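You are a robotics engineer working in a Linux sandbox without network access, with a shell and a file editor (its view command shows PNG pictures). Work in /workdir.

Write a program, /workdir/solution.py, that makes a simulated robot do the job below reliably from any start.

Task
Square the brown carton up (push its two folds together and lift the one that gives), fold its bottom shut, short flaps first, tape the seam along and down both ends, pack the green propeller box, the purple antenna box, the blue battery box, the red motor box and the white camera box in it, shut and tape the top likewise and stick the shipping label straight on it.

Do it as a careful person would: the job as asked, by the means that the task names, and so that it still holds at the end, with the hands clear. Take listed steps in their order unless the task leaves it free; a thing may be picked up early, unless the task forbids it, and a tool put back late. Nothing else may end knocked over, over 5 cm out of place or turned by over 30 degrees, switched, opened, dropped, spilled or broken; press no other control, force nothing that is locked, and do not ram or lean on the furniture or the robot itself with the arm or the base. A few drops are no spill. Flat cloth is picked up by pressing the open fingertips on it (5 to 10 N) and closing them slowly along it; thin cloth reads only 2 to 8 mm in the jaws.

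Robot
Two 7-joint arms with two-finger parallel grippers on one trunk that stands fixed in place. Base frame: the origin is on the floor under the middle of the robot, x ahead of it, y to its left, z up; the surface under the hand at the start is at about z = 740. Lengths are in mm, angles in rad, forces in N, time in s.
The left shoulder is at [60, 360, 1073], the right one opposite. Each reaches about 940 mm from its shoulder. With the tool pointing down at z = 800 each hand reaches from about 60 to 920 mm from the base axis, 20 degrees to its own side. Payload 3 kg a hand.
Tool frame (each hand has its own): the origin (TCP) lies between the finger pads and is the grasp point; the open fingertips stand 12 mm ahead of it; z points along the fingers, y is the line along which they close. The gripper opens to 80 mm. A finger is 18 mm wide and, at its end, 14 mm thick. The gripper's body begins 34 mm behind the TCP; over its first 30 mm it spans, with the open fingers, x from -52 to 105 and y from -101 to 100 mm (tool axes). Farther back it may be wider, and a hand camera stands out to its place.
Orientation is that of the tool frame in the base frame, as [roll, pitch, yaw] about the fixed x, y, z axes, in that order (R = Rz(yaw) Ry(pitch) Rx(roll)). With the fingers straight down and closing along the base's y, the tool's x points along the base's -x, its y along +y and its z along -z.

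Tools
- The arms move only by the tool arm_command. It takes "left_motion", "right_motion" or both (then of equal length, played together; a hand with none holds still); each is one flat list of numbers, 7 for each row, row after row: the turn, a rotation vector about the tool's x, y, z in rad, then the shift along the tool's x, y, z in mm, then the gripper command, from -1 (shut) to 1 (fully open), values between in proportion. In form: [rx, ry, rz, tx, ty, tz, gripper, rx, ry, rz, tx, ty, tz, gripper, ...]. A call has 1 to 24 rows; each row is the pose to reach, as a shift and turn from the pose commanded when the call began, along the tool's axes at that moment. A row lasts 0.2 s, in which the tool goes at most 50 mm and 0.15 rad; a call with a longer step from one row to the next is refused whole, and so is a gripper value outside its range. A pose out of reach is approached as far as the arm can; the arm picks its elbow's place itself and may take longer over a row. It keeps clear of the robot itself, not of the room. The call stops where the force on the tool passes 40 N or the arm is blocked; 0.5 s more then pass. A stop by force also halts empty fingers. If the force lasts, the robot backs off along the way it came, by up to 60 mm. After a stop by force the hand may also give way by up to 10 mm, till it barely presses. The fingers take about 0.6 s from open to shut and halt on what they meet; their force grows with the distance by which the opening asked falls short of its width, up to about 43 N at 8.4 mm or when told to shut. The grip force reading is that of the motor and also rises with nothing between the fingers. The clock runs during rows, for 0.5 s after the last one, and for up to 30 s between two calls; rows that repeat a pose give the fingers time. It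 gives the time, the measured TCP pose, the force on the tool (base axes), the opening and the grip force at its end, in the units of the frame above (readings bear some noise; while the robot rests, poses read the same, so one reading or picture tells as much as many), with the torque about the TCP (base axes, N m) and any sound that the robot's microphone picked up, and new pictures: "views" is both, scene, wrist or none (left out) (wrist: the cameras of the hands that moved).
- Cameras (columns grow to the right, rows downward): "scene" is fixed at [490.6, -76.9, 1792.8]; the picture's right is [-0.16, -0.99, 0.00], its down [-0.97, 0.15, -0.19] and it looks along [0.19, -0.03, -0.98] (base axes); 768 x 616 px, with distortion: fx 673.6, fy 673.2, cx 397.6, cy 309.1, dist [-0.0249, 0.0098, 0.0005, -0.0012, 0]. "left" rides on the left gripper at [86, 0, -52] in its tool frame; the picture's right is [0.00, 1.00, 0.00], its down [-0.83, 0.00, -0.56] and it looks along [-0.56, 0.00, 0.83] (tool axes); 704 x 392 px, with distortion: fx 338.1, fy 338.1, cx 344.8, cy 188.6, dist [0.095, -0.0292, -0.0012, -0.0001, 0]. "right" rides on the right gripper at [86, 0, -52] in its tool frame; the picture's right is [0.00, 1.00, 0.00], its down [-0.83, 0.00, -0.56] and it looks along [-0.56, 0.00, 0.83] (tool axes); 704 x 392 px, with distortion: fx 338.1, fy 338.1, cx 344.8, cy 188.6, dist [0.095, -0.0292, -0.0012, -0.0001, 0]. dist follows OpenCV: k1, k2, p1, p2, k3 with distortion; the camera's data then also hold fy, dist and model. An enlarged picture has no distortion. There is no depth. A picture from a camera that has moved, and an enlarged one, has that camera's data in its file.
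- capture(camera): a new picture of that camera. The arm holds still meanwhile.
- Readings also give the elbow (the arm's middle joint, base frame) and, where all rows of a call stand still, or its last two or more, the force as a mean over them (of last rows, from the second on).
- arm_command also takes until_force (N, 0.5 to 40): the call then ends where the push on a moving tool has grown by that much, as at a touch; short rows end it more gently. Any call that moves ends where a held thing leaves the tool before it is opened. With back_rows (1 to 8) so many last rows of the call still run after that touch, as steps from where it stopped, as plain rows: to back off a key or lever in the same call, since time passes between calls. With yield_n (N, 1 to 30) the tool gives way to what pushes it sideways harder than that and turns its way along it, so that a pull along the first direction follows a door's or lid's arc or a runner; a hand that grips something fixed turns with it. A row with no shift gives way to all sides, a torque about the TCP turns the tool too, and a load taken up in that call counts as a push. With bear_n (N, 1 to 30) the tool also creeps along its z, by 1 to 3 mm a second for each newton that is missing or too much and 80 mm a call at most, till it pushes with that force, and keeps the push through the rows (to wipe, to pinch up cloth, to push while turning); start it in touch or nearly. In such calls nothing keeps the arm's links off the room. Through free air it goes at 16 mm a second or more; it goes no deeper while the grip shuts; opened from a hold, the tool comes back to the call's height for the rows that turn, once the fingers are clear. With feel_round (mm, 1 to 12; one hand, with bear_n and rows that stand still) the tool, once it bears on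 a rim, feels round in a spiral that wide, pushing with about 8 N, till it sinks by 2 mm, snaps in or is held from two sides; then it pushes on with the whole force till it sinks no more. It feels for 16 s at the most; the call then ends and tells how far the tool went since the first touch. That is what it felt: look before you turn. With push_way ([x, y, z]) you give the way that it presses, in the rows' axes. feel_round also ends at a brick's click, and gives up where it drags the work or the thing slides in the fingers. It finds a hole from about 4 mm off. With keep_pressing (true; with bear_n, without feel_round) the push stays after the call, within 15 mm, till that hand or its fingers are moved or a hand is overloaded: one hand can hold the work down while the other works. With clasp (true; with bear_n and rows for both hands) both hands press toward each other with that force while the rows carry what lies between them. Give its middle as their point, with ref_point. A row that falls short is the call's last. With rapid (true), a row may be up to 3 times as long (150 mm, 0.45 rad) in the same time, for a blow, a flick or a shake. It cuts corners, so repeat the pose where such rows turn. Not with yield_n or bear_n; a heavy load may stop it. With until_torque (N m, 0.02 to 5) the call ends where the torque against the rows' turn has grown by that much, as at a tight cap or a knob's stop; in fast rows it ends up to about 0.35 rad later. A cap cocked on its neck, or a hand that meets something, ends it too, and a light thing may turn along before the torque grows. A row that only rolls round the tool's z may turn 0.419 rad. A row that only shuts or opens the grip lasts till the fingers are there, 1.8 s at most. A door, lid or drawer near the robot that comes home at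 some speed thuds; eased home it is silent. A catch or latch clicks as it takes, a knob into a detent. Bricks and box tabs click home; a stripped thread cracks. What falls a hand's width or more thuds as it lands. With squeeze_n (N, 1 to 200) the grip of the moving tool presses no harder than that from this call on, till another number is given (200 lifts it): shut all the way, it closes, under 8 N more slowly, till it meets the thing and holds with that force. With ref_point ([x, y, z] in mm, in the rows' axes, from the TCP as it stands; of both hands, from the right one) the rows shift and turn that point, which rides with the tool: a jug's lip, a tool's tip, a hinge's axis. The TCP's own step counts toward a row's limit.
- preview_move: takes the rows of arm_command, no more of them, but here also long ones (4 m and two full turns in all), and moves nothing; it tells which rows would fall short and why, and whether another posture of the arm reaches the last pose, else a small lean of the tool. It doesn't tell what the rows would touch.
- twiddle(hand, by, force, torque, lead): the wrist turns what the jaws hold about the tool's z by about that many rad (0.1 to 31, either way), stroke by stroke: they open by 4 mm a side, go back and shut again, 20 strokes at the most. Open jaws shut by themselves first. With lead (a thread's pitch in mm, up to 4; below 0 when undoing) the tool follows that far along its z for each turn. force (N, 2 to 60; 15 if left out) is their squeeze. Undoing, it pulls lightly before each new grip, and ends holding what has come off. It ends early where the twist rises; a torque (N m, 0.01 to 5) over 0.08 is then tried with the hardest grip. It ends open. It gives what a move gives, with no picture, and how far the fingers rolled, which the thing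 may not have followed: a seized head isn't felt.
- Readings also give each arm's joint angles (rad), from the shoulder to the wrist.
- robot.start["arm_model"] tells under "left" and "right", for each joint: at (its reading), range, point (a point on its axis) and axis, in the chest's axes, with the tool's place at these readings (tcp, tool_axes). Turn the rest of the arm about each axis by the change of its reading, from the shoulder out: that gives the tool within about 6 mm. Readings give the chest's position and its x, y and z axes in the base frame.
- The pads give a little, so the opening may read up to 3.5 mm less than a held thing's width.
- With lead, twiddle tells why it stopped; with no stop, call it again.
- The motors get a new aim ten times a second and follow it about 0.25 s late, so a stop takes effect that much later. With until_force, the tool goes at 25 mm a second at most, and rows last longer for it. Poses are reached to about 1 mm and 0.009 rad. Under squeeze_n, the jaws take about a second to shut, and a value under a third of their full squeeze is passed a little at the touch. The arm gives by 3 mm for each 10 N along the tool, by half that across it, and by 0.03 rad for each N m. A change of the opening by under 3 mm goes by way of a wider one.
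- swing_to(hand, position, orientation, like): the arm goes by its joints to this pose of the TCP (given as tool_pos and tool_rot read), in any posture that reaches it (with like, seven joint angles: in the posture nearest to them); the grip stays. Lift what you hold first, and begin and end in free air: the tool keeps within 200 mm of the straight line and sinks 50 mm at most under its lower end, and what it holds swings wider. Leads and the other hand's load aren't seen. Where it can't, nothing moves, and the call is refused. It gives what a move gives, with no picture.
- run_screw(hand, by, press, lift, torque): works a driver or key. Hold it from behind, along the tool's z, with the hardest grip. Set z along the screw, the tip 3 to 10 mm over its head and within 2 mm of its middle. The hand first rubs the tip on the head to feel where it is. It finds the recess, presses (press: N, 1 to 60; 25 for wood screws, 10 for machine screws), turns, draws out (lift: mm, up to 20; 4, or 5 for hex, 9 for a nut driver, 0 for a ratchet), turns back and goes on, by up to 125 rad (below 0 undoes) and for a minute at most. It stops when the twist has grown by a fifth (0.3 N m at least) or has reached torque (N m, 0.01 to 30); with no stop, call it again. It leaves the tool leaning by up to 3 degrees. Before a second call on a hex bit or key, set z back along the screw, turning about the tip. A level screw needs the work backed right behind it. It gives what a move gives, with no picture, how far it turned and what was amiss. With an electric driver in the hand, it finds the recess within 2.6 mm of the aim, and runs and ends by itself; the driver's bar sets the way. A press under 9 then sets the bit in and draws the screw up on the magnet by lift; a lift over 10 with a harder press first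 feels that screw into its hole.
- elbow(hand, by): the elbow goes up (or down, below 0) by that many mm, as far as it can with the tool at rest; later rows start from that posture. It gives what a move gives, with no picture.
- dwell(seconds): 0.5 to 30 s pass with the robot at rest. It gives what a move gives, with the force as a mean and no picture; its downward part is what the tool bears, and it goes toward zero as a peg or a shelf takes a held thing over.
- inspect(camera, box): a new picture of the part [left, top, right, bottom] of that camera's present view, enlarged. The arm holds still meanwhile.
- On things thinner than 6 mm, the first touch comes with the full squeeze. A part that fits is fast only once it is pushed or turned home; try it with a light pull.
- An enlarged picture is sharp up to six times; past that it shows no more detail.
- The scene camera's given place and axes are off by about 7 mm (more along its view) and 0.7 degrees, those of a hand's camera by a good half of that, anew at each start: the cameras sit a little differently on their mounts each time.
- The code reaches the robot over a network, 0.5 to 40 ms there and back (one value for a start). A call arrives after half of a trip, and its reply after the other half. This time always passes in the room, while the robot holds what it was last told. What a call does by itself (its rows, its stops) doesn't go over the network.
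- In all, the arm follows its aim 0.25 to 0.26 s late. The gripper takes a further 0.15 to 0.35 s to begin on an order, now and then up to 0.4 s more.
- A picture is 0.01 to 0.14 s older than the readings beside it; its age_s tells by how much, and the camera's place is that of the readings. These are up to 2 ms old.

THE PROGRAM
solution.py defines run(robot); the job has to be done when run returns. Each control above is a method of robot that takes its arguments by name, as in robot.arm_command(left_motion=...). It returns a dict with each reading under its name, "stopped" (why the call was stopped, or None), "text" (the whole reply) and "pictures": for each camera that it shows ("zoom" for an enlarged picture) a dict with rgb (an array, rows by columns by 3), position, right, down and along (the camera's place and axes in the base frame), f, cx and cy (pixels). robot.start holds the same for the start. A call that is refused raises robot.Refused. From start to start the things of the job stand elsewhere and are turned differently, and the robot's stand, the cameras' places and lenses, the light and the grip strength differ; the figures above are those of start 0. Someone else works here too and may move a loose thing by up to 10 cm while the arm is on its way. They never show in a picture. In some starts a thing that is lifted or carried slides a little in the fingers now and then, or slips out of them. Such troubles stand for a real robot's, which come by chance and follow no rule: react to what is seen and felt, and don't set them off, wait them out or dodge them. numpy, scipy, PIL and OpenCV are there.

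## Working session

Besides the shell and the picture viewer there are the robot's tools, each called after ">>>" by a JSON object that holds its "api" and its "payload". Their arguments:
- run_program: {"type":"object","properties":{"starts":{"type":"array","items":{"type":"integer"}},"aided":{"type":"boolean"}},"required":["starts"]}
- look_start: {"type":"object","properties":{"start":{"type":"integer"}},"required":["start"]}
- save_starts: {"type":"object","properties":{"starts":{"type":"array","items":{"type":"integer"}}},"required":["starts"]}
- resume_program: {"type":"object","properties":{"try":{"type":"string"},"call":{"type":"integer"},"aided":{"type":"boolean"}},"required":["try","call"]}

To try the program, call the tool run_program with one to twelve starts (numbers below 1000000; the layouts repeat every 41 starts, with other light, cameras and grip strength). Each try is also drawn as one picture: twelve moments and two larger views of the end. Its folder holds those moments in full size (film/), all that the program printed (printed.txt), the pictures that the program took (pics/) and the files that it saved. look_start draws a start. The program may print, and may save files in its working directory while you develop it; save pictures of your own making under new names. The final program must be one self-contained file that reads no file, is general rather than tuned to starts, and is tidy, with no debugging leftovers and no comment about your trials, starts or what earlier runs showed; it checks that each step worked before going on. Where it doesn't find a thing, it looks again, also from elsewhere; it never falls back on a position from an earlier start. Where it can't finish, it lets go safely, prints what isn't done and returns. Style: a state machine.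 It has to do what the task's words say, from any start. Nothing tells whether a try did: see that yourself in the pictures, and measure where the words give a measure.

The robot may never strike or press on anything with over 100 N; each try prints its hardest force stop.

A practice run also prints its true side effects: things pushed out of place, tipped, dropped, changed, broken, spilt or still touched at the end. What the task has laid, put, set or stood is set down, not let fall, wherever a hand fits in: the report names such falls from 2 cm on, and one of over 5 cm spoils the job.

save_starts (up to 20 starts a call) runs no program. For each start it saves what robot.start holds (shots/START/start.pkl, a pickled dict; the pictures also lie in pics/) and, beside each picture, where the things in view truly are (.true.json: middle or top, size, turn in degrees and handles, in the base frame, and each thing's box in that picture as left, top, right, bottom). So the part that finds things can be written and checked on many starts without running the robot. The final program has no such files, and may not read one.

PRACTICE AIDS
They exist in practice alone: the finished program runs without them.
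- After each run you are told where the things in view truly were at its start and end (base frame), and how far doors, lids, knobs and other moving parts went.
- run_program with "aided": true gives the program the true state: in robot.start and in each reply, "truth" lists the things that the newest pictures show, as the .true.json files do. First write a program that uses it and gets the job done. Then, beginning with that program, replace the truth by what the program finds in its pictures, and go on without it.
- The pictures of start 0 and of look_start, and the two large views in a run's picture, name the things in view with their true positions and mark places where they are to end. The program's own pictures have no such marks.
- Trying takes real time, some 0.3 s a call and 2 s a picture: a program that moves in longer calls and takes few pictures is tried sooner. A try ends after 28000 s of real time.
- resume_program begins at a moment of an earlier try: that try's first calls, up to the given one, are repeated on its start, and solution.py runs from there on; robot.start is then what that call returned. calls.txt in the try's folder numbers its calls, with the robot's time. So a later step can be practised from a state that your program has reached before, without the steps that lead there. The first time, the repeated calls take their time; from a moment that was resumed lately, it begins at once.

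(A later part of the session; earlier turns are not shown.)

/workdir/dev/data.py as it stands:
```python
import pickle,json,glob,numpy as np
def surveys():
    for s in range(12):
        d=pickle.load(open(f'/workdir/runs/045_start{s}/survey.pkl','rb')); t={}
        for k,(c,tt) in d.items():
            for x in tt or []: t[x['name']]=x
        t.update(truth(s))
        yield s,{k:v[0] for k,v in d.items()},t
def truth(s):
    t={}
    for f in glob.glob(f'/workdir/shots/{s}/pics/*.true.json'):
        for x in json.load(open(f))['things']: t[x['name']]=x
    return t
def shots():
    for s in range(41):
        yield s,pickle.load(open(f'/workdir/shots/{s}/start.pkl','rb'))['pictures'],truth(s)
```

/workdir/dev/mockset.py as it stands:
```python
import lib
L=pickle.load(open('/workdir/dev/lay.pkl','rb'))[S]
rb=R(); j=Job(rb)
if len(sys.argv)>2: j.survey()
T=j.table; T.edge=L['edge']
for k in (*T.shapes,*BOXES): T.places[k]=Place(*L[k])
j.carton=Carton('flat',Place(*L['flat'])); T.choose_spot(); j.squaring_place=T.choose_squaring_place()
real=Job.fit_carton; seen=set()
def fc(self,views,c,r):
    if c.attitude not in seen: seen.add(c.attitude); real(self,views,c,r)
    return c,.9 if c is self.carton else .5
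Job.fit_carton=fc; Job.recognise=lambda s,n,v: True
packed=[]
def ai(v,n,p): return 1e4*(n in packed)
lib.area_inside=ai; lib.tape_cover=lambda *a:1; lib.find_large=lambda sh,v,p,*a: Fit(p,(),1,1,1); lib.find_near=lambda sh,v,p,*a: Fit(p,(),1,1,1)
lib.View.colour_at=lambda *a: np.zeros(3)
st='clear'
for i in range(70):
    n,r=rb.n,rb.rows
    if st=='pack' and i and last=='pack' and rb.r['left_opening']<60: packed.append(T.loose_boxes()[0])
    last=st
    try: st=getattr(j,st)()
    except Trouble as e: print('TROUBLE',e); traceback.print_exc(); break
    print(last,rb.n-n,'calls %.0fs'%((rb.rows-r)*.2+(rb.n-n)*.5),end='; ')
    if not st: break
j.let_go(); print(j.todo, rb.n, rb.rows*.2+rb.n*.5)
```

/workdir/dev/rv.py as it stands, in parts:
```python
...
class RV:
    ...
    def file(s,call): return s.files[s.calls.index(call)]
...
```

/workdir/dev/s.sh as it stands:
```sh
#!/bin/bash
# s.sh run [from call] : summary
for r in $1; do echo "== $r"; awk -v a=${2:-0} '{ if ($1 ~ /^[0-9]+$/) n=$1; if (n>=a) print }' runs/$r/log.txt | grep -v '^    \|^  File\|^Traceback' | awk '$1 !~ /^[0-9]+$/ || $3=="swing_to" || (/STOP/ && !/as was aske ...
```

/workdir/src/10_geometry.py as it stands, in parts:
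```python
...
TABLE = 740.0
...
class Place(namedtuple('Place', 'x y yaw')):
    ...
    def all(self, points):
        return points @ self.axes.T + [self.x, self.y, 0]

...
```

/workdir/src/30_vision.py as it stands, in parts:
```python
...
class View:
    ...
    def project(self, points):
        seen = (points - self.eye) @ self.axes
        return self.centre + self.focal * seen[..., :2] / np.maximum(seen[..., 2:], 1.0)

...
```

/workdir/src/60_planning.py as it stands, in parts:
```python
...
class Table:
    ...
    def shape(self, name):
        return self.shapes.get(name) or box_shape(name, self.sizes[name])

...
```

```bash
cd /workdir; bash dev/s.sh "052_start3 052_start10 052_start17 052_start0" 88 | cut -c1-330
```

```text
== 052_start3
@assess 92 t 166; FIT inv [487.7,-216.4,113.4] [0,-2,0,-1] sk0 ev 0.49 cpu 4 true y-67 t90 mid[486.5,-216] bw=91.7 lw=88.3 rw=88.3
@fold_shorts 96 t 172; FIT inv [488.6,-217.4,113.4] [94,92,0,0] sk1 ev 0.56 cpu 2 true y-66 t90 mid[488,-217.5] bw=92.1 lbf=92.7 lw=87.9 rbf=94.1 rw=87.9
@turn 105 t 197; FIT inv [492,-216.2,25.4] [95,93,0,-1] sk4 ev 0.55 cpu 2 true y-155 t90 mid[490.5,-215.5] bw=92.6 lbf=92.7 lw=87.4 rbf=94 rw=87.4
@turn 116 t 217; @fold_longs 116 t 217; @take_gun 128 t 245; @tape 136 t 258; TROUBLE tape Trouble('the roller did not meet the carton')
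@fold_longs 163 t 326; FIT inv [489.7,-213,26.1] [86,0,73,74] sk4 ev 0.48 cpu 1 true y-154 t90 mid[488.5,-213] bbf=90.4 bw=92.6 fbf=90.4 lbf=92.6 lw=87.4 rbf=93.9 rw=87.4
@take_gun 178 t 357; @tape 186 t 370; 194 t394  tape:1879 | L [414.6,-249.6,948.9] F[0,0.3,-0.4] o80.2 STOP stopped in row 3 (right hand): the force on the tool passed its limit at 40 N (the readings are from after the
TROUBLE tape Trouble('stopped in row 3 (right hand): the force on the tool passed its limit at 40 N (the readings are from after the stop); the commanded pose is now the measured one')
@fold_longs 206 t 417; FIT inv [369.3,-268.4,30.6] [90,97,98,75] sk3 ev 0.54 cpu 3 true y-150 t90 mid[368.5,-269] bbf=90.2 bw=92.6 fbf=90.2 lbf=92.6 lw=87.4 rbf=93.9 rw=87.4
TROUBLE fold_longs Trouble('the left hand fell 34 mm short')
<run_path>.Trouble: the left hand fell 34 mm short


== 052_start10
TROUBLE fold_longs Trouble('the left hand fell 40 mm short')
@fold_longs 97 t 199; FIT inv [511.4,-114.8,28.7] [85,0,51,42] sk4 ev 0.56 cpu 2 true y-152 t90 mid[512,-115] bbf=51.3 bw=92.6 fbf=41.8 lbf=92.7 lw=87.4 rbf=93.6 rw=87.4
TROUBLE fold_longs Trouble('the left hand fell 41 mm short')
@fold_longs 114 t 235; FIT inv [512.8,-113,26.6] [99,1,53,44] sk4 ev 0.54 cpu 2 true y-154 t90 mid[513,-113] bbf=52.8 bw=92.6 fbf=44.6 lbf=92.7 lw=87.4 rbf=93.6 rw=87.4
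118 t244 swing_to fold_longs:1826>close:1810>travel:1477>travel:1213>swing:1222 | R [500.1,-580.2,1159.3] F[0.2,-0.3,-0.2] o80.2
@take_gun 130 t 271; @tape 138 t 285; @put_gun 157 t 339; @check_tape 162 t 350; FIT inv [539.8,-103.2,31] [57,-30,75,74] sk4 ev 0.44 cpu 1 true y-150 t90 mid[541,-103.5] bbf=90.1 btf=3.1 bw=92.6 fbf=90.3 lbf=92.7 lw=87.4 rbf=93.5 rw=87.4
tape_cover 0.90
tape_cover 0.00
tape_cover 1.00
tape_cover 0.82
@fold_longs 167 t 359; FIT inv [540.8,-103.3,30.7] [88,-1,50,49] sk4 ev 0.47 cpu 2 true y-150 t90 mid[541,-103.5] bbf=90.1 bw=92.6 fbf=90.3 lbf=92.7 lw=87.4 rbf=93.5 rw=87.4
@take_gun 183 t 390; @tape 191 t 404; TROUBLE tape Trouble('the right hand fell 399 mm short')
<run_path>.Trouble: the right hand fell 399 mm short


== 052_start17
FIT inv [490.4,-197.7,116] [98,97,-2,-1] sk1 ev 0.56 cpu 2 true y-64 t90 mid[491.5,-198] bw=92.5 lbf=98 lw=87.5 rbf=98.1 rw=87.5
@turn 95 t 178; FIT inv [489,-200.5,26.1] [101,101,0,-2] sk5 ev 0.52 cpu 2 true y-155 t90 mid[489,-201] bw=92.6 lbf=98 lw=87.4 rbf=98 rw=87.4
@turn 106 t 198; @fold_longs 106 t 198; @take_gun 118 t 227; @tape 126 t 241; TROUBLE tape Trouble('the right hand fell 393 mm short')
@fold_longs 139 t 262; FIT inv [487.8,-201,26.9] [96,99,53,50] sk3 ev 0.60 cpu 2 true y-154 t90 mid[489.5,-200.5] bbf=52.8 bw=92.6 fbf=53.3 lbf=97.9 lw=87.4 rbf=98 rw=87.4
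@take_gun 154 t 292; @tape 162 t 305; TROUBLE tape Trouble('the right hand fell 393 mm short')
@fold_longs 175 t 325; FIT inv [487.1,-201.7,27] [86,99,53,50] sk3 ev 0.60 cpu 2 true y-154 t90 mid[489.5,-202] bbf=53.4 bw=92.6 fbf=53.3 lbf=97.9 lw=87.4 rbf=98 rw=87.4
@take_gun 190 t 355; @tape 198 t 368; TROUBLE tape Trouble('the right hand fell 398 mm short')
<run_path>.Trouble: the right hand fell 398 mm short


== 052_start0
FIT inv [501.1,-107.9,120] [94,93,0,-1] sk1 ev 0.58 cpu 2 true y-59 t90 mid[501,-108] bw=92.1 lbf=92.9 lw=87.9 rbf=93.8 rw=87.9
@turn 88 t 168; FIT inv [507,-111.7,31.2] [92,93,0,-1] sk3 ev 0.55 cpu 2 true y-150 t90 mid[506,-111] bw=92.6 lbf=92.9 lw=87.4 rbf=93.7 rw=87.4
@turn 99 t 188; @fold_longs 99 t 188; @take_gun 111 t 218; @tape 119 t 232; TROUBLE tape Trouble('the right hand fell 380 mm short')
@fold_longs 132 t 255; FIT inv [507.8,-115,30.4] [99,97,54,53] sk4 ev 0.52 cpu 2 true y-150 t90 mid[507.5,-114.5] bbf=53.3 bw=92.6 fbf=53.3 lbf=92.9 lw=87.4 rbf=93.7 rw=87.4
@take_gun 147 t 285; @tape 155 t 298; TROUBLE tape Trouble('the right hand fell 384 mm short')
@fold_longs 168 t 321; FIT inv [507.9,-115.5,30.1] [97,97,54,53] sk4 ev 0.53 cpu 1 true y-150 t90 mid[508,-115] bbf=53.3 bw=92.6 fbf=53.3 lbf=92.8 lw=87.4 rbf=93.7 rw=87.4
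@take_gun 183 t 350; @tape 191 t 363; TROUBLE tape Trouble('the right hand fell 378 mm short')
<run_path>.Trouble: the right hand fell 378 mm short
```

```bash
cd /workdir; cat dev/q.sh; awk '$1>=112 && $1<=122' runs/052_start0/log.txt | sed -E 's/, /,/g' | cut -c1-250; echo; awk '$1>=131 && $1<=157' runs/052_start10/log.txt | sed -E 's/, /,/g' | cut -c1-250
```

```text
#!/bin/bash
# q.sh run from to : positions and joints
awk -v a=$2 -v b=$3 '$1 ~ /^[0-9]+$/ && $1>=a && $1<=b && $3!="capture"' runs/$1/log.txt | sed -E 's/, /,/g; s/ F\[[^]]*\] o[0-9.]+//g; s/(\[[-0-9]+)\.[0-9],([-0-9]+)\.[0-9],([-0-9]+)\.[0-9]\] q/\1,\2,\3] /g; s/ t[0-9]+ +([a-z_]+)[^ ]*/ \1/' | cut -c1-160
112 t219  take_gun:1843>reach_for:1545>travel:1477>travel:1210>rise:1186 | R [662.1,-208.8,1110.6] F[-0.6,0.3,0.6] o6.3 q[0.12,0.57,-0.23,1.35,1.02,1.96,0.94]
113 t223  take_gun:1843>reach_for:1545>travel:1477>travel:1214 | R [651.1,-559.8,900.0] F[0.2,0.1,0.2] o59.8 q[0.05,0.48,-0.4,1.92,0.26,0.8,-0.63]
114 t223 capture take_gun:1843>reach_for:1546>find:1535>look:740>capture:733 right
115 t226  take_gun:1846>pick_up:1558 | R [653.7,-558.2,801.8] F[0.3,0.4,-0.9] o59.8 q[-0.01,0.67,-0.32,1.9,0.34,0.63,-0.69]
116 t226  take_gun:1846>pick_up:1559 | R [650.5,-558.8,793.9] F[0.0,-0.6,0.3] o59.8 q[-0.02,0.68,-0.31,1.91,0.34,0.61,-0.7]
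117 t228  take_gun:1846>pick_up:1560 | R [649.0,-559.3,769.4] F[-0.2,-0.4,-0.4] o59.8 q[-0.03,0.73,-0.29,1.89,0.36,0.58,-0.71]
118 t230  take_gun:1846>pick_up:1562>grip:1179 | R [649.0,-558.8,769.6] F[-1.2,1.8,5.4] o21.6 q[-0.03,0.72,-0.29,1.9,0.36,0.57,-0.7]
119 t232  take_gun:1847 | R [649.1,-559.6,1051.0] F[0.7,0.0,-4.7] o21.6 q[0.05,0.26,-0.42,1.8,0.11,1.11,-0.55]
120 t235  tape:1868 | R [680.3,-368.3,1109.9] F[0.6,-0.4,-3.7] o21.6 q[-0.18,1.03,-0.1,0.44,0.7,2.42,0.5]
121 t236  let_go:1646>withdraw:1632 | R [642.9,-380.8,1135.6] F[-0.6,-1.8,-4.5] o21.6 q[-0.25,0.69,0.05,0.96,0.5,2.26,0.38]
122 t237  let_go:1646>withdraw:1632 | L [438.8,-153.6,958.0] F[0.3,-0.6,-0.3] o79.8 q[0.3,0.49,0.71,1.83,-0.39,0.96,1.73]

131 t272  take_gun:1843>reach_for:1545>travel:1477>travel:1210>rise:1186 | R [658.3,-222.1,1108.8] F[-0.5,0.0,0.2] o6.0 q[-0.21,0.5,0.18,1.47,0.87,1.8,1.01]
132 t276  take_gun:1843>reach_for:1545>travel:1477>travel:1214 | R [645.7,-537.6,897.7] F[0.1,0.0,-0.6] o60.2 q[-0.31,0.41,0.02,1.98,-0.0,0.75,-0.44]
133 t276 capture take_gun:1843>reach_for:1546>find:1535>look:740>capture:733 right
134 t278  take_gun:1846>pick_up:1558 | R [645.4,-536.1,802.9] F[0.8,-0.1,-0.5] o60.2 q[-0.3,0.6,0.01,1.97,-0.01,0.57,-0.44]
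135 t279  take_gun:1846>pick_up:1559 | R [645.7,-535.9,795.3] F[0.3,-0.8,0.2] o60.2 q[-0.3,0.61,0.01,1.97,-0.01,0.56,-0.44]
136 t281  take_gun:1846>pick_up:1560 | R [644.8,-536.4,770.0] F[0.5,-0.1,-0.5] o60.2 q[-0.33,0.67,0.03,1.95,-0.04,0.52,-0.42]
137 t282  take_gun:1846>pick_up:1562>grip:1179 | R [645.2,-536.5,770.4] F[1.2,0.2,-1.0] o21.9 q[-0.33,0.67,0.03,1.95,-0.04,0.52,-0.42]
138 t285  take_gun:1847 | R [644.8,-535.6,1049.5] F[-0.2,0.2,-4.1] o21.9 q[-0.33,0.21,0.04,1.85,-0.02,1.09,-0.43]
139 t290  tape:1868 | R [710.3,-15.8,1023.9] F[0.7,-0.8,-3.1] o21.9 q[-0.03,1.02,0.38,1.09,1.16,1.67,1.34]
140 t291  tape:1870 | R [701.0,-17.6,1020.1] F[-0.6,0.6,-4.0] o21.9 q[-0.04,0.98,0.38,1.16,1.16,1.66,1.33]
141 t292  tape:1871>feel:1864>touch:1170 | R [691.2,-23.3,1019.9] F[1.4,0.2,-4.1] o21.9 q[-0.06,0.94,0.38,1.24,1.16,1.66,1.28] STOP stopped in row 6 (right hand): the force on the tool changed by as much as was asked; the commanded pose now l
142 t296  tape:1873>bear:1175 | R [690.4,-24.2,1079.7] F[3.7,1.1,-4.4] o21.9 q[-0.08,0.85,0.4,1.26,1.19,1.66,1.35]
143 t300  tape:1874 | R [640.8,-48.6,1124.6] F[0.3,-0.4,-4.2] o21.9 q[-0.17,0.62,0.44,1.53,1.22,1.69,1.1]
144 t301  tape:1875>feel:1864>touch:1170 | R [641.0,-48.5,1115.4] F[0.8,0.6,-2.4] o21.9 q[-0.17,0.63,0.43,1.53,1.21,1.69,1.09] STOP stopped in row 5 (right hand): the force on the tool changed by as much as was asked; the commanded pose now l
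145 t306  tape:1876>bear:1175 | R [555.5,-92.2,1113.1] F[0.4,0.6,3.4] o21.9 q[-0.28,0.35,0.43,1.93,1.25,1.75,0.93]
146 t311  tape:1879 | L [493.2,-52.5,952.2] F[-0.3,-0.3,0.1] o50.3 q[1.11,0.21,-0.39,2.31,2.44,0.61,0.51]
147 t312  tape:1881 | L [493.9,-53.7,941.1] F[0.4,1.0,0.2] o50.3 q[1.1,0.24,-0.39,2.3,2.46,0.63,0.5]
148 t314  tape:1882 | L [495.0,-54.5,932.0] F[-1.3,1.2,19.6] o50.1 q[1.09,0.26,-0.38,2.3,2.48,0.67,0.48]
149 t319  tape:1887>bear:1175 | R [409.8,-163.8,1100.4] F[1.4,0.1,9.5] o21.9 q[-0.4,-0.04,0.36,2.43,1.2,1.92,0.13]
150 t322  tape:1887>bear:1175 | R [325.9,-206.6,1062.3] F[-1.0,-0.4,8.0] o23.2 q[-0.44,-0.17,0.27,2.67,1.06,1.96,-0.35]
151 t325  tape:1889 | R [299.7,-220.0,1039.7] F[-0.2,0.3,-4.0] o21.8 q[-0.45,-0.17,0.25,2.74,0.99,1.94,-0.39]
152 t327  tape:1891>feel:1864>touch:1170 | R [304.2,-217.1,1039.2] F[0.2,-0.1,-4.5] o21.8 q[-0.45,-0.16,0.25,2.72,1.0,1.94,-0.38] STOP stopped in row 4 (right hand): the force on the tool changed by as much as was asked; the commanded pose now l
153 t330  tape:1892>bear:1175 | R [307.6,-216.5,986.4] F[-0.4,-1.2,-4.0] o21.8 q[-0.43,0.02,0.26,2.71,0.97,1.81,-0.54]
154 t333  tape:1895 | R [360.0,-190.1,1019.7] F[-1.7,0.7,-4.3] o21.8 q[-0.38,0.03,0.29,2.58,1.08,1.84,-0.05]
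155 t335  tape:1896 | R [329.9,-204.3,1020.3] F[0.7,0.1,-4.4] o21.8 q[-0.4,-0.04,0.26,2.66,1.03,1.87,-0.07]
156 t338  tape:1897 | R [586.9,-323.2,1161.0] F[-0.2,-0.2,-4.1] o21.8 q[-0.44,0.44,0.15,1.64,1.1,2.19,0.94]
157 t339  tape:1898 | L [450.0,35.7,1037.2] F[0.7,0.0,-0.8] o49.9 q[1.04,-0.24,-0.39,2.57,2.22,0.45,0.59]
```

```bash
cd /workdir; awk '$1>=84 && $1<=92' runs/052_start10/log.txt | sed -E 's/, /,/g' | cut -c1-290; echo; awk '$1>=136 && $1<=150' runs/052_start3/log.txt | sed -E 's/, /,/g' | cut -c1-200; cat dev/mock.py; grep -n "^120\|^ *120" runs/052_start0/calls.txt | cut -c1-300
```

```text
84 t175  fold_longs:1826>close:1810>travel:1477>travel:1214 | L [494.4,62.9,1114.8] F[-0.2,0.4,1.1] o5.3 q[0.44,-0.31,0.1,2.51,1.79,0.56,0.74] | R [636.7,-207.4,1114.6] F[0.5,-0.7,0.2] o5.2 q[0.63,0.63,-0.93,1.44,1.2,2.13,0.57]
85 t176  fold_longs:1826>close:1810>travel:1477>travel:1214 | L [494.5,63.3,1052.0] F[-0.7,0.3,0.0] o5.3 q[0.44,-0.2,0.12,2.53,2.11,0.51,0.78] | R [650.9,-199.4,1051.5] F[0.0,0.2,0.1] o5.2 q[0.58,0.75,-0.87,1.45,1.31,2.12,0.74]
86 t177  fold_longs:1826>close:1811 | L [504.7,46.5,965.6] F[0.4,-1.1,-1.0] o5.3 q[0.42,0.04,0.13,2.48,2.34,0.61,0.48] | R [641.4,-181.8,966.0] F[0.3,0.6,-0.5] o5.2 q[0.62,0.84,-0.84,1.53,1.33,2.03,0.63]
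87 t178  fold_longs:1826>close:1812 | L [514.9,26.8,967.1] F[-0.5,-0.4,-0.2] o5.3 q[0.44,0.08,0.14,2.41,2.37,0.58,0.47] | R [631.1,-164.0,967.0] F[0.2,0.2,0.6] o5.2 q[0.66,0.81,-0.84,1.59,1.33,1.99,0.63]
88 t182  fold_longs:1826>close:1813 | L [551.5,-33.0,934.2] F[0.3,2.6,5.8] o5.6 q[0.48,0.31,0.16,2.18,2.47,0.55,0.38] | R [596.4,-104.7,933.1] F[-0.9,-1.6,5.8] o5.2 q[0.8,0.78,-0.81,1.73,1.37,1.87,0.61]
89 t184  fold_longs:1827 | L [493.4,63.1,1051.6] F[0.7,0.1,-0.5] o5.5 q[0.43,-0.2,0.14,2.53,2.13,0.51,0.77]
90 t185  fold_longs:1829>travel:1477>travel:1210>rise:1186 | L [494.0,62.5,1109.5] F[-0.1,-0.7,-0.1] o5.5 q[0.45,-0.31,0.13,2.51,1.93,0.45,1.01]
91 t189  fold_longs:1829>travel:1477>travel:1214 | L [407.4,-77.7,1112.1] F[0.3,0.4,-0.4] o79.9 q[0.52,-0.03,0.33,2.01,0.2,1.1,1.38]
92 t190  let_go:1646>withdraw:1632 | R [606.9,-122.7,952.3] F[-0.1,1.7,1.6] o5.2 q[0.76,0.76,-0.82,1.69,1.34,1.91,0.62]

136 t258  take_gun:1847 | R [541.7,-507.8,1046.0] F[0.6,-0.3,-3.8] o21.8 q[-0.38,-0.1,0.09,2.25,0.0,1.0,-0.27]
137 t263  tape:1868 | R [689.4,-123.6,1026.4] F[-0.8,0.1,-3.7] o21.8 q[-0.16,0.85,0.28,1.34,1.16,1.79,1.21]
138 t264  tape:1870 | R [684.1,-127.6,1020.5] F[0.0,-1.2,-5.4] o21.8 q[-0.17,0.85,0.28,1.36,1.16,1.8,1.22]
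139 t266  tape:1871>feel:1864>touch:1170 | R [669.4,-132.4,1019.8] F[1.5,1.0,-3.4] o21.8 q[-0.18,0.79,0.28,1.45,1.16,1.79,1.17] STOP stopped in row 8 (right hand): the force on the tool changed by as 
140 t270  tape:1873>bear:1175 | R [668.7,-132.8,1079.3] F[3.2,1.6,-4.2] o21.8 q[-0.2,0.7,0.3,1.46,1.18,1.82,1.25]
141 t274  tape:1874 | R [619.2,-155.6,1124.1] F[-0.2,0.2,-4.1] o21.8 q[-0.27,0.49,0.31,1.68,1.2,1.86,1.02]
142 t275  tape:1875>feel:1864>touch:1170 | R [619.1,-155.4,1113.8] F[-1.0,-0.4,-1.9] o21.8 q[-0.27,0.5,0.31,1.69,1.2,1.85,1.0] STOP stopped in row 5 (right hand): the force on the tool changed by as m
143 t280  tape:1876>bear:1175 | R [532.3,-197.2,1111.8] F[0.3,-0.4,2.7] o21.8 q[-0.36,0.27,0.28,2.02,1.16,1.93,0.85]
144 t284  tape:1879 | L [474.7,-157.3,952.2] F[-0.8,0.8,0.9] o49.9 q[0.44,0.4,0.46,2.02,2.69,0.36,0.16]
145 t285  tape:1881 | L [474.5,-154.9,941.6] F[-0.2,-0.1,0.7] o49.9 q[0.44,0.41,0.45,2.03,2.69,0.38,0.15]
146 t286  tape:1882 | L [474.3,-156.5,932.0] F[-1.2,1.2,18.5] o50.0 q[0.45,0.43,0.44,2.03,2.71,0.42,0.12]
147 t292  tape:1887>bear:1175 | R [385.8,-266.0,1099.2] F[-0.3,1.2,8.5] o22.4 q[-0.47,-0.06,0.17,2.45,0.99,2.06,0.06]
148 t295  tape:1887>bear:1175 | R [303.0,-306.4,1058.6] F[0.6,1.0,4.2] o23.7 q[-0.53,-0.14,0.06,2.64,0.78,2.07,-0.45]
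149 t298  tape:1889 | R [276.8,-317.3,1039.5] F[-0.7,-0.6,7.9] o26.8 q[-0.55,-0.13,0.03,2.69,0.7,2.04,-0.52]
150 t301  tape:1891>feel:1864>touch:1170 | R [302.0,-305.7,1038.4] F[-1.1,-1.0,7.0] o26.7 q[-0.52,-0.09,0.06,2.64,0.76,2.02,-0.5]
"""dry run with ideal arms and stubbed vision, to catch python errors"""
import sys; sys.path.insert(0,'/workdir/dev')
from lib import *
import traceback
S=int(sys.argv[1]) if len(sys.argv)>1 else 21
start=pickle.load(open('/workdir/shots/3/start.pkl','rb'))
class R:
    class Refused(Exception): pass
    def __init__(s): s.start=start; s.r=dict(start); s.n=0; s.rows=0
    def arm_command(s,**k):
        r=dict(s.r); r['stopped']=None; s.n+=1
        for h in HANDS:
            if h+'_motion' in k:
                m=np.array(k[h+'_motion']).reshape(-1,7); assert len(m)<=24; s.rows+=len(m)*(h=='left' or 'left_motion' not in k)
                A=Rotation.from_euler('xyz',r[h+'_tool_rot']).as_matrix()
                mm=np.vstack([np.zeros(7),m]); assert np.linalg.norm(np.diff(mm[:,3:6],axis=0),axis=1).max()<=50
                q=Rotation.from_rotvec(mm[:,:3]); assert (q[:-1].inv()*q[1:]).magnitude().max()<=.15
                r[h+'_tool_pos']=list(np.array(r[h+'_tool_pos'])+A@m[-1,3:6]); A=A@Rotation.from_rotvec(m[-1,:3]).as_matrix()
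                r[h+'_tool_rot']=list(Rotation.from_matrix(A).as_euler('xyz')); r[h+'_opening']=(m[-1,6]+1)*40
                r[h+'_joint angles']=easy_posture(h,Pose(np.array(r[h+'_tool_pos']),A))[0]
        r['left_contact_force']=[0,6,6]
        f=sys._getframe(1); names=[]
        while f: names.append(f.f_code.co_name); f=f.f_back
        if 'touch' in names: r['stopped']='as was asked'
        if 'grip' in names and 'pick_up' in names:
            f=sys._getframe(1)
            while f.f_code.co_name!='pick_up': f=f.f_back
            r[f.f_locals['hand']+'_opening']=f.f_locals['width']
        s.r=r; return r
    def swing_to(s,**k): print('swing'); raise SystemExit
    def capture(s,camera):
        p=dict(start['pictures'][camera]); A=Rotation.from_euler('xyz',s.r[camera+'_tool_rot']).as_matrix()
        p['position']=np.array(s.r[camera+'_tool_pos'])+A@CAMERA; p['right'],p['down'],p['along']=(A@CT).T
        return {'pictures':{camera:p}}
exec(open('/workdir/dev/mockset.py').read())
120:120 234.9 s arm_command
```

```bash
cd /workdir; awk '$1>=150 && $1<=163' runs/052_start3/log.txt | sed -E 's/, /,/g; s/ q\[[^]]*\]//g' | cut -c1-170;  awk '$1>=186 && $1<=196' runs/052_start3/log.txt | sed -E 's/, /,/g; s/ q\[[^]]*\]//g' | cut -c1-170; sed -n '/^def tape(/,/^def putgun/p' dev/base0.py; sed -n '/^def gunpose/,/^def tapes/p' dev/base0.py; cat dev/mockset.py; ls runs/052_start3 runs/052_start3/film
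```

```text
150 t301  tape:1891>feel:1864>touch:1170 | R [302.0,-305.7,1038.4] F[-1.1,-1.0,7.0] o26.7
151 t301  let_go:1646>withdraw:1632 | R [314.9,-327.7,1047.3] F[-0.2,0.8,0.3] o26.0
152 t303  let_go:1646>withdraw:1632 | L [464.4,-135.0,943.5] F[-0.6,0.7,-0.3] o50.1
153 t304  let_go:1646>unload:1636>rise:1186 | R [315.6,-325.5,1169.0] F[-0.4,0.0,-4.2] o22.0
154 t309  let_go:1646>unload:1637>set_down:1569>travel:1477>travel:1214 | R [544.8,-511.6,806.3] F[0.3,0.4,-4.1] o22.1
155 t310  let_go:1646>unload:1637>set_down:1570 | R [540.3,-508.6,791.0] F[-0.2,0.8,-4.3] o22.1
156 t312  let_go:1646>unload:1637>set_down:1571>touch:1170 | R [540.3,-509.3,768.1] F[-0.6,1.4,-3.6] o22.1 STOP stopped in row 10 (right hand): the force on the tool chan
157 t314  let_go:1646>unload:1637>set_down:1573>grip:1179 | R [539.8,-508.7,767.8] F[-0.2,0.3,0.0] o60.0
158 t315  let_go:1646>unload:1637>set_down:1574 | R [539.2,-508.3,807.6] F[1.1,0.9,-0.2] o60.0
159 t316  let_go:1646>unload:1639>grip:1179 | R [539.4,-508.4,807.6] F[0.4,0.4,-0.8] o60.0
160 t317  let_go:1646>unload:1639>grip:1179 | L [464.3,-134.8,943.9] F[0.4,0.1,-0.3] o50.1
161 t320  let_go:1646>travel:1210>rise:1186 | L [466.1,-134.7,1109.9] F[0.3,-0.7,0.4] o50.1 | R [538.2,-509.8,1110.4] F[-0.9,-0.4,-0.1] o60.0
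162 t325  let_go:1646>travel:1214 | L [497.8,315.7,1109.6] F[-0.3,0.1,0.5] o80.0 | R [503.2,-574.3,1109.6] F[1.1,0.0,-1.0] o79.7
163 t326  let_go:1646>travel:1214 | L [498.0,340.0,1110.4] F[-0.7,-0.9,-0.6] o80.0 | R [501.3,-578.8,1109.2] F[-0.5,0.3,-0.5] o79.7
186 t370  take_gun:1847 | R [540.9,-507.7,1049.3] F[0.7,-0.1,-4.6] o21.8
187 t376  tape:1868 | R [688.3,-118.1,1022.0] F[0.2,0.1,-4.8] o21.8
188 t376  tape:1870 | R [679.4,-121.4,1021.9] F[-0.8,-0.2,-4.4] o21.8
189 t378  tape:1871>feel:1864>touch:1170 | R [665.7,-126.8,1022.2] F[1.2,0.9,-3.8] o21.8 STOP stopped in row 8 (right hand): the force on the tool changed by as much as w
190 t382  tape:1873>bear:1175 | R [660.0,-130.4,1079.2] F[0.5,0.7,-4.5] o21.8
191 t386  tape:1874 | R [615.8,-152.0,1123.7] F[0.4,1.0,-3.4] o21.8
192 t388  tape:1875>feel:1864>touch:1170 | R [615.8,-151.3,1107.7] F[-0.4,-0.1,-2.8] o21.8 STOP stopped in row 7 (right hand): the force on the tool changed by as much as
193 t393  tape:1876>bear:1175 | R [519.6,-199.3,1061.9] F[10.3,2.2,0.1] o21.8
194 t394  tape:1879 | L [414.6,-249.6,948.9] F[0.0,0.3,-0.4] o80.2 STOP stopped in row 3 (right hand): the force on the tool passed its limit at 40 N (the readings are fr
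195 t395  let_go:1646>withdraw:1632 | R [530.7,-222.3,1070.1] F[0.0,1.4,-4.4] o21.8
196 t396  let_go:1646>withdraw:1632 | L [414.0,-248.6,983.0] F[-0.2,0.5,0.0] o50.0
def tape(A,c,W,top,held=False):
    d=-W@X; c=np.array([c[0],c[1],top]); L=108.6
    def H(z,op=80,s=80): return tip(c+d*s+Z*z,W@DOWN)+(op,)
    st={'f0':np.array([0,0,-4.4])}
    def G(*seq,**kw):
        A.go('right',*[gunpose(c+d*a+Z*b,d,m) for a,b,m in seq+(seq[-1],)*3],**kw)
        p,R=A.pose('right'); r=p+R@[-192,-33.4,0]-c; F=A.force('right')-st['f0']
        print(np.round(seq[-1],1),'roller %.1f %.1f N %.1f up %.1f o %.1f'%(r@d,r[2],F@d,F[2],A.last['right_opening']),A.last.get('sound') or '')
        return F@d,F[2]
    if not held:
        G((-150,90,5))
        A.go('left',H(110));A.go('left',H(65)); A.go('left',H(8),H(-9),keep=True,step=8); Fs(A,'hold',['left']); snap(A.r)
    G((-140,30,2),(-136,-58,2)); G((-128,-58,2)); st['f0']=A.force('right')
    a=-128
    while a<-104:
        a+=3
        if G((a,-58,2),keep=True)[0]<-3: break
    G((a,-12,2),keep=True,step=6)
    ds=a+L+5; b=9
    G((a,0,2),(a+3,8,2),(-L+ds+7,b,2),keep=True,step=5)
    def bear(s,m,b,want,k):
        for i in range(5):
            f=G((s+ds,b,m),keep=True,step=12,turn=.06)[1]
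            b-=np.clip((want-f)/k,-2.5,2.5)
            if f>want*.55: break
        return b
    for s in (-101,-70,-38,-5): b=bear(s,2,b,9,2.5)
    p,R=A.pose('left'); A.go('left',(p+[0,0,30],R),step=10)
    def H2(z,out=0): return tip(c+W@[10,55+out,z],W@side('left',65),-9)+(50,)
    A.go('left',(p+W@[-20,120,60],R),H2(50,60),H2(20)); A.go('left',H2(10)); A.go('left',H2(-10),keep=True,step=5); Fs(A,'hold2',['left'])
    for s,m in ((25,-14),(50,-28),(76,-40),(102,-50)): b=bear(s,m,b,np.interp(m,[-50,0],[6,9]),2)
    G((L+ds+6,b+1,-50),(L+ds+18,b,-50),(L+ds+18,b-24,-50),keep=True,step=4)
    e=14
    while e>0:
        e-=2
        if G((L+ds+e,b-24,-50),keep=True,step=4)[0]>2.5: break
    for z in (-38,-52,-66):
        n,u=G((L+ds+e,b+z,-50),keep=True,step=6); e-=np.clip((4-n)/1.2,-2,2)
    for m in (-43,-36,-29): G((L+ds+e+2,b-66,m),keep=True,turn=.04)
    G((L+ds+35,b-66,-29),keep=True,step=6)
    A.go('left',H2(20),H2(80,60),keep=True); A.r.capture(camera='left')
    A.go('left',A.look('left',c+[-120,230,40],c+[-120,0,-20],-Z)); A.r.capture(camera='left')
    A.go('left',H2(120,160))
    G((L+45,-20,-26),(L+45,90,-10),keep=True)
def putgun(A,gc,yaw):
def gunpose(roller,d,m,grip=-50):
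    m=np.radians(m); xg=-Z*np.cos(m)+d*np.sin(m); yg=-Z*np.sin(m)-d*np.cos(m); G=np.column_stack([xg,yg,np.cross(xg,yg)])
    return roller+G@[grip-142,-17.6+51,0], G@DOWN
def tapes(t):
import lib
L=pickle.load(open('/workdir/dev/lay.pkl','rb'))[S]
rb=R(); j=Job(rb)
if len(sys.argv)>2: j.survey()
T=j.table; T.edge=L['edge']
for k in (*T.shapes,*BOXES): T.places[k]=Place(*L[k])
j.carton=Carton('flat',Place(*L['flat'])); T.choose_spot(); j.squaring_place=T.choose_squaring_place()
real=Job.fit_carton; seen=set()
def fc(self,views,c,r):
    if c.attitude not in seen: seen.add(c.attitude); real(self,views,c,r)
    return c,.9 if c is self.carton else .5
Job.fit_carton=fc; Job.recognise=lambda s,n,v: True
packed=[]
def ai(v,n,p): return 1e4*(n in packed)
lib.area_inside=ai; lib.tape_cover=lambda *a:1; lib.find_large=lambda sh,v,p,*a: Fit(p,(),1,1,1); lib.find_near=lambda sh,v,p,*a: Fit(p,(),1,1,1)
lib.View.colour_at=lambda *a: np.zeros(3)
st='clear'
for i in range(70):
    n,r=rb.n,rb.rows
    if st=='pack' and i and last=='pack' and rb.r['left_opening']<60: packed.append(T.loose_boxes()[0])
    last=st
    try: st=getattr(j,st)()
    except Trouble as e: print('TROUBLE',e); traceback.print_exc(); break
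    print(last,rb.n-n,'calls %.0fs'%((rb.rows-r)*.2+(rb.n-n)*.5),end='; ')
    if not st: break
j.let_go(); print(j.todo, rb.n, rb.rows*.2+rb.n*.5)
runs/052_start3:
calls.txt
film
film.png
log.txt
pics
printed.txt
solution.py
states.jsonl
truth.jsonl

runs/052_start3/film:
00_0s.png
01_35s.png
02_52s.png
03_76s.png
04_100s.png
05_131s.png
06_160s.png
07_202s.png
08_252s.png
09_317s.png
10_376s.png
11_442s.png
```

```bash
cd /workdir; ls runs/052_start10/pics | tail -22 | tr '\n' ' '; awk '$1>=157 && $1<=168' runs/052_start10/log.txt | sed -E 's/, /,/g; s/ q\[[^]]*\]//g' | cut -c1-190; cat dev/rv.py | head -40; cat dev/mk.py
```

```text
103_right.json 103_right.png 122_left.json 122_left.png 123_right.json 123_right.png 142_left.json 142_left.png 143_right.json 143_right.png 161_right.json 161_right.png 199_left.json 199_left.png 200_right.json 200_right.png 203_left.json 203_left.png 204_right.json 204_right.png 221_right.json 221_right.png 157 t339  tape:1898 | L [450.0,35.7,1037.2] F[0.7,0.0,-0.8] o49.9
158 t344  put_gun:1903>set_down:1569>travel:1477>travel:1214 | R [644.8,-536.8,804.7] F[-0.5,-0.5,-2.9] o21.8
159 t345  put_gun:1903>set_down:1570 | R [645.3,-537.4,791.0] F[-0.6,-0.9,-2.6] o21.8
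160 t347  put_gun:1903>set_down:1571>touch:1170 | R [646.0,-537.0,770.5] F[0.3,-0.5,-3.1] o21.8 STOP stopped in row 9 (right hand): the force on the tool changed by as much as was asked; the
161 t349  put_gun:1903>set_down:1573>grip:1179 | R [646.0,-537.0,770.6] F[-0.6,1.5,0.4] o59.7
162 t350  put_gun:1903>set_down:1574 | R [645.2,-536.5,810.0] F[-0.1,0.8,0.2] o59.7
163 t352  check_tape:1909>pictures_from:1480>travel:1477>travel:1210>rise:1186 | L [450.4,35.0,1109.9] F[0.7,-0.2,-0.1] o49.9 | R [645.3,-537.1,1109.7] F[-0.1,0.1,-1.0] o59.7
164 t357  check_tape:1909>pictures_from:1480>travel:1477>travel:1214 | L [589.0,40.8,1109.9] F[0.2,-0.5,-0.7] o80.1 | R [447.6,-309.6,1110.9] F[0.1,-0.1,-0.8] o79.9
165 t359  check_tape:1909>pictures_from:1480>travel:1477>travel:1214 | L [614.9,40.4,1065.8] F[0.2,-0.4,-0.8] o80.1 | R [410.7,-265.4,1068.8] F[0.3,0.4,0.1] o79.9
166 t359 capture check_tape:1909>pictures_from:1481>look:740>capture:733 left
167 t359 capture check_tape:1909>pictures_from:1481>look:740>capture:733 right
168 t360  fold_longs:1804>locate_carton:1504>pictures_from:1480>travel:1477>travel:1210>rise:1186 | L [614.8,39.1,1110.0] F[-1.3,0.0,-0.8] o80.1 | R [410.5,-266.2,1109.3] F[-0.3,-0.3,-0.2] o
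"""views of a logged run: RV('047_start21')[call] -> View with .truth, .carton"""
exec(open('/workdir/dev/lib.py').read())
class RV:
    def __init__(s,run):
        s.d='/workdir/runs/'+run; s.T=[json.loads(l) for l in open(s.d+'/truth.jsonl')]
        s.files=sorted(f for f in glob.glob(s.d+'/pics/*.png') if not os.path.basename(f).startswith('000'))
        s.calls=[t[0] for t in s.T]
    def file(s,call): return s.files[s.calls.index(call)]
    def __getitem__(s,call):
        i=s.calls.index(call); n,h,tr,st=s.T[i]; f=s.files[i]; assert h in f
        p=json.load(open(f[:-4]+'.json')); p['rgb']=cv2.imread(f)[...,::-1].copy()
        v=View(p); R=v.axes@CT.T; o=v.eye-R@[86.42,-.08,-51.85]; v.tool=o,R,st['open'][h]
        last=s.T[-1][3]; v.remount(*map(np.array,last['mounts'][h])); v.wood=np.array(last['wood'][h])
        v.cover([b.carried(o,R) for b in finger_blocks(v.tool[2])]); v.truth={t['name']:t for t in tr}; v.carton=st['carton']; v.hand=h
        return v
import sys,cv2,numpy as np
# usage: mk.py out cols scale files...
out,cols,sc=sys.argv[1],int(sys.argv[2]),float(sys.argv[3])
ims=[cv2.imread(f) for f in sys.argv[4:]]
H=max(i.shape[0] for i in ims);W=max(i.shape[1] for i in ims)
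ims2=[]
for i,f in zip(ims,sys.argv[4:]):
    j=np.zeros((H,W,3),np.uint8);j[:i.shape[0],:i.shape[1]]=i
    cv2.putText(j,f.split('/')[-1][:-4],(5,22),0,.7,(0,255,255),2);ims2.append(j)
while len(ims2)%cols: ims2.append(np.zeros((H,W,3),np.uint8))
m=np.vstack([np.hstack(ims2[k:k+cols]) for k in range(0,len(ims2),cols)])
cv2.imwrite(out,cv2.resize(m,None,fx=sc,fy=sc,interpolation=cv2.INTER_AREA))
```

```bash
cd /workdir; P=runs/052_start10/pics; python dev/mk.py /tmp/a.png 2 1 $P/199_left.png $P/200_right.png $P/203_left.png $P/204_right.png
```

```text
(no output)
```

View /tmp/a.png

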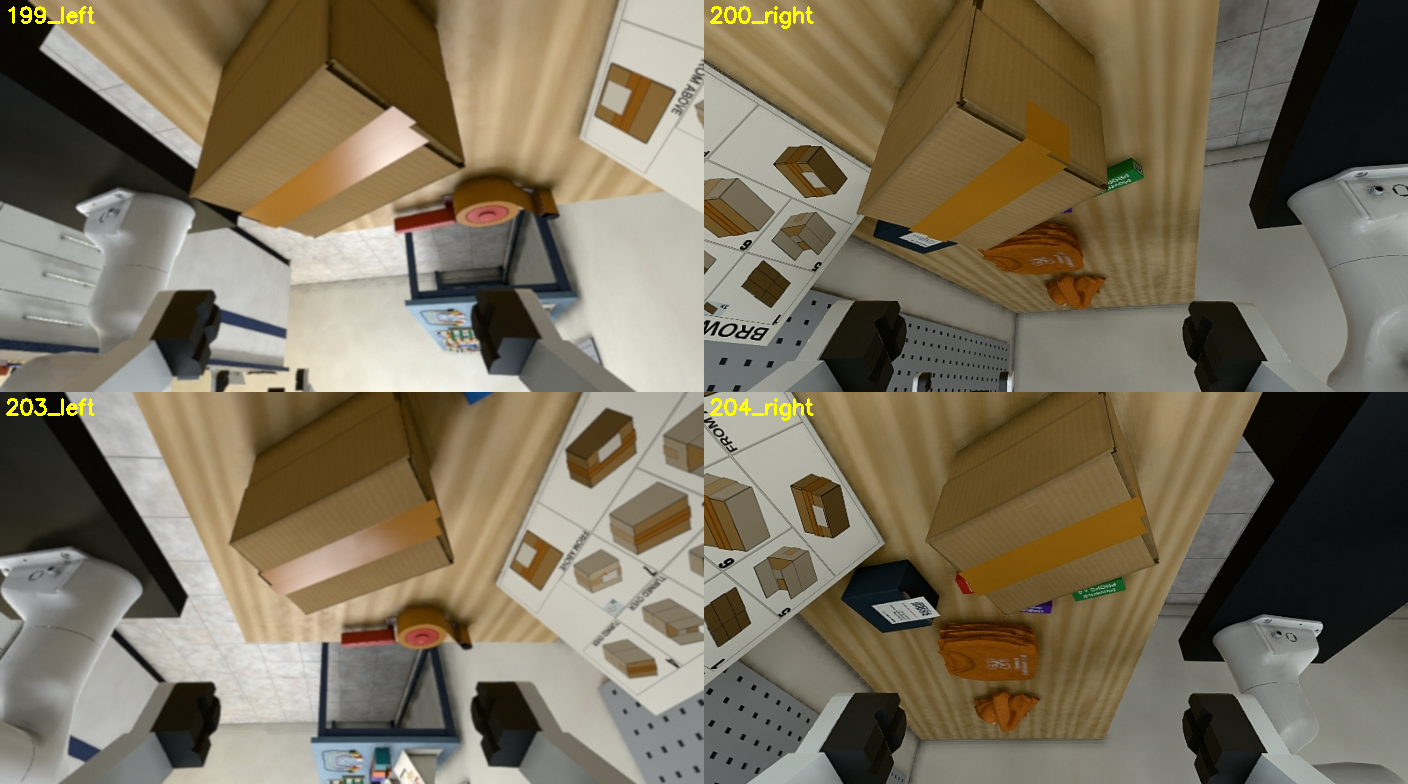

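```bash
cd /workdir; export OMP_NUM_THREADS=1; cat > /tmp/g.py <<'EOF'
exec(open('/workdir/dev/rv.py').read())
r=RV('052_start10'); v=r[133]
st=[x for x in map(json.loads,open('runs/052_start10/states.jsonl')) if x[1]=='tape'][0]
from numpy import array,float32,float64
d=eval(st[2]); p=d['table']['places']['gun']; print(p)
im=cv2.imread(r.file(133))
out=[]
for z in (TABLE+54,):
    xs=np.arange(-170,190,.33); ys=np.arange(80,-90,-.33)
    P=np.array([[x,y,z] for y in ys for x in xs]); uv=v.project(p.all(P)).reshape(len(ys),len(xs),2).astype(np.float32)
    o=cv2.remap(im,uv[...,0],uv[...,1],cv2.INTER_CUBIC)
    for x in range(-150,190,50): cv2.line(o,(int((x+170)/.33),0),(int((x+170)/.33),12),(255,0,0),1); cv2.putText(o,str(x),(int((x+170)/.33),25),0,.4,(255,0,0))
    for y in (-63,-51,0): cv2.line(o,(0,int((80-y)/.33)),(o.shape[1],int((80-y)/.33)),(0,255,0),1)
    out.append(o)
cv2.imwrite('/tmp/a.png',np.vstack(out))
EOF
python /tmp/g.py
```

```text
Place(x=np.float64(681.9375206738774), y=np.float64(-513.5523313198371), yaw=np.float64(8.690969596668566))
```

View /tmp/a.png

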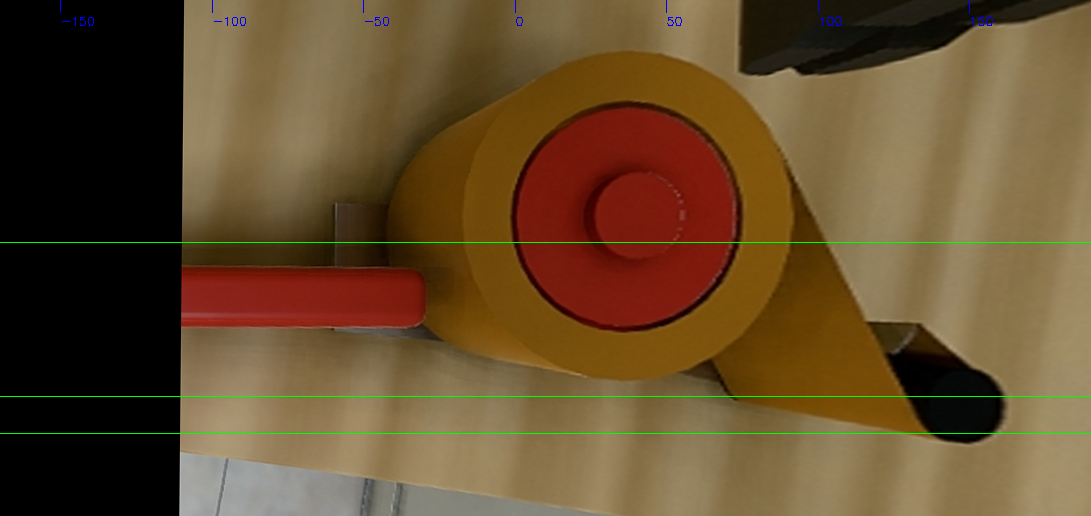

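```bash
cd /workdir; cat dev/kin.py | head -50; cat dev/lib.py
```

```text
import numpy as np,pickle
exec(open('/workdir/dev/base0.py').read())
M=pickle.load(open('/workdir/shots/0/start.pkl','rb'))['arm_model']
def rod(a,t):
    K=np.array([[0,-a[2],a[1]],[a[2],0,-a[0]],[-a[1],a[0],0]]); return np.eye(3)+np.sin(t)*K+(1-np.cos(t))*K@K
class K:
    def __init__(s,h):
        m=M[h]; s.at=np.array(m['at']); s.rng=np.array(m['range']); s.pt=np.array(m['point'])+[0,0,1073]; s.ax=np.array([unit(a) for a in m['axis']]); s.tcp=np.array(m['tcp'])+[0,0,1073]; s.R=np.array(m['tool_axes']).T
        s.mid=s.rng.mean(1); s.half=np.diff(s.rng)[:,0]/2
    def fk(s,q):
        R=np.eye(3);t=np.zeros(3);P=[];A=[]
        for i in range(7):
            P.append(R@s.pt[i]+t);A.append(R@s.ax[i]); r=rod(s.ax[i],q[i]-s.at[i]); t=t+R@(s.pt[i]-r@s.pt[i]); R=R@r
        return R@s.tcp+t,R@s.R,np.array(P),np.array(A)
    def ik(s,p,R,q,n=40,null=.05):
        q=np.array(q,float)
        for k in range(n):
            t,Q,P,A=s.fk(q); e=np.r_[(p-t)/300,Rot.from_matrix(R@Q.T).as_rotvec()]
            J=np.vstack([np.cross(A,t-P).T/300,A.T]); Ji=J.T@np.linalg.inv(J@J.T+1e-3*np.eye(6))
            u=(q-s.mid)/s.half; g=-null*(u**7*3+u*.1)
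            d=Ji@e+(np.eye(7)-Ji@J)@g*(k<n-3); d*=min(1,.3/np.abs(d).max())
            q=np.clip(q+d,s.rng[:,0],s.rng[:,1])
        t,Q,P,A=s.fk(q); return q,np.linalg.norm(p-t)+100*np.linalg.norm(Rot.from_matrix(R@Q.T).as_rotvec())
    def margin(s,q): return np.minimum(q-s.rng[:,0],s.rng[:,1]-q).min()
    def plan(s,poses,tries=25,top=3,seed=0):
        rg=np.random.default_rng(seed); res=[]
        for k in range(tries):
            q=s.at if k==0 else s.mid+s.half*rg.uniform(-.7,.7,7)
            q,e=s.ik(*poses[0][:2],q,60)
            if e>1: continue
            Qs=[q]
            for w in poses[1:]:
                q,e=s.ik(*w[:2],q,10,.03)
                if e>3: break
                Qs.append(q)
            else:
                el=min(s.fk(q)[2][3][2] for q in Qs)
                if el>950: res.append((min(s.margin(q) for q in Qs),el,min(s.fk(q)[2][4][2] for q in Qs),Qs))
        res.sort(key=lambda r:-r[0]); out=[]
        for r in res:
            if all(np.abs(r[3][0]-o[3][0]).max()>.6 for o in out): out.append(r)
        for r in out[:top]: print('  margin %.2f elbowz %d wristz %d'%r[:3],r[3][0],'->',r[3][len(r[3])//2],'->',r[3][-1])
        if not out: print('  none')
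        return out
KK={h:K(h) for h in('left','right')}
import sys,glob,time,pickle,json
sys.path.insert(0,'/workdir/dev')
for _f in sorted(glob.glob('/workdir/src/[1-9]*.py')): exec(compile(open(_f).read(),_f,'exec'))
from data import *
np.set_printoptions(precision=2,suppress=True,linewidth=200)
CT=np.column_stack([[0,1,0],unit([-.827,0,-.562]),unit([-.562,0,.827])])
def draw(view,lines,im=None,col=(0,255,255),sc=2):
    if im is None: im=cv2.resize(view.rgb[...,::-1],None,fx=sc,fy=sc,interpolation=cv2.INTER_CUBIC)
    for p in view.project(np.asarray(lines).reshape(-1,3)):
        if np.abs(p).max()<5000: cv2.circle(im,tuple(((p+.5)*sc*8-4).astype(int)),8,col,-1,cv2.LINE_AA,3)
    return im
def drawfit(view,shape,place,im=None,col=(0,255,255),sc=2):
    w,s=visible_edges(view,shape,place)
    return draw(view,place()+points_on(shape.lines,w,s)@place.axes.T,im,col,sc)
import os
def calib(s):
    f=f'/workdir/dev/cal/{s}.pkl'
    if not os.path.exists(f):
        os.makedirs('/workdir/dev/cal',exist_ok=True); d=pickle.load(open(f'/workdir/shots/{s}/start.pkl','rb')); out={}
        for h in HANDS:
            o=np.array(d[h+'_tool_pos']); R=Rotation.from_euler('xyz',d[h+'_tool_rot']).as_matrix()
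            out[h]=calibrate(View(d['pictures'][h]),o,R,d[h+'_opening'])
        pickle.dump(out,open(f,'wb'))
    return pickle.load(open(f,'rb'))
def mkview(pic,s,h,op=80,cal=True):
    v=View(pic); R=v.axes@CT.T; o=v.eye-R@[86.42,-.08,-51.85]
    if cal:
        c=calib(s)[h]; v.eye=v.eye+R@c[0]; v.axes=rot(v.axes[:,2],c[1])@v.axes
    v.cover([b.carried(o,R) for b in finger_blocks(op)]); return v
def woodof(views):
    P=np.array([(x,y,TABLE) for x in range(420,800,10) for y in range(-650,300,10)],float); T=[]
    for v in views:
        i=v.index(v.project(P)); T.append(v.tones()[:,i[0],i[1]][:,v.valid[i]])
    w=np.median(np.hstack(T),axis=1)
    for v in views: v.wood=w
    return w
def sviews(s,P,cal=True):
    V={k:mkview(P[k],s,k.strip('2'),cal=cal) for k in('left','left2','right','right2')}
    for h in HANDS: woodof([V[h],V[h+'2']])
    return V
def tplace(t,name):
    for k,v in t.items():
        if k.startswith(name): return Place(*v['centre'][:2],v['yaw']+(0 if 'gun' in k else 90))
def err(f,tp,per=360):
    if f is None: return 'NONE'
    return '%5.1f %5.1f %5.1f e%.2f c%.2f s%.2f'%(*(f.place.xy-tp.xy),wrap(f.place.yaw-tp.yaw,per),f.edges,f.colour,f.seen)
def tflat(t):
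    if 'brown carton' in t: return Place(*t['brown carton']['centre'][:2],t['brown carton']['yaw']+90).moved(0,-75)
    v=t['brown carton inside']; return Place(*v['top'][:2],v['yaw']+90).moved(45,-75)
```

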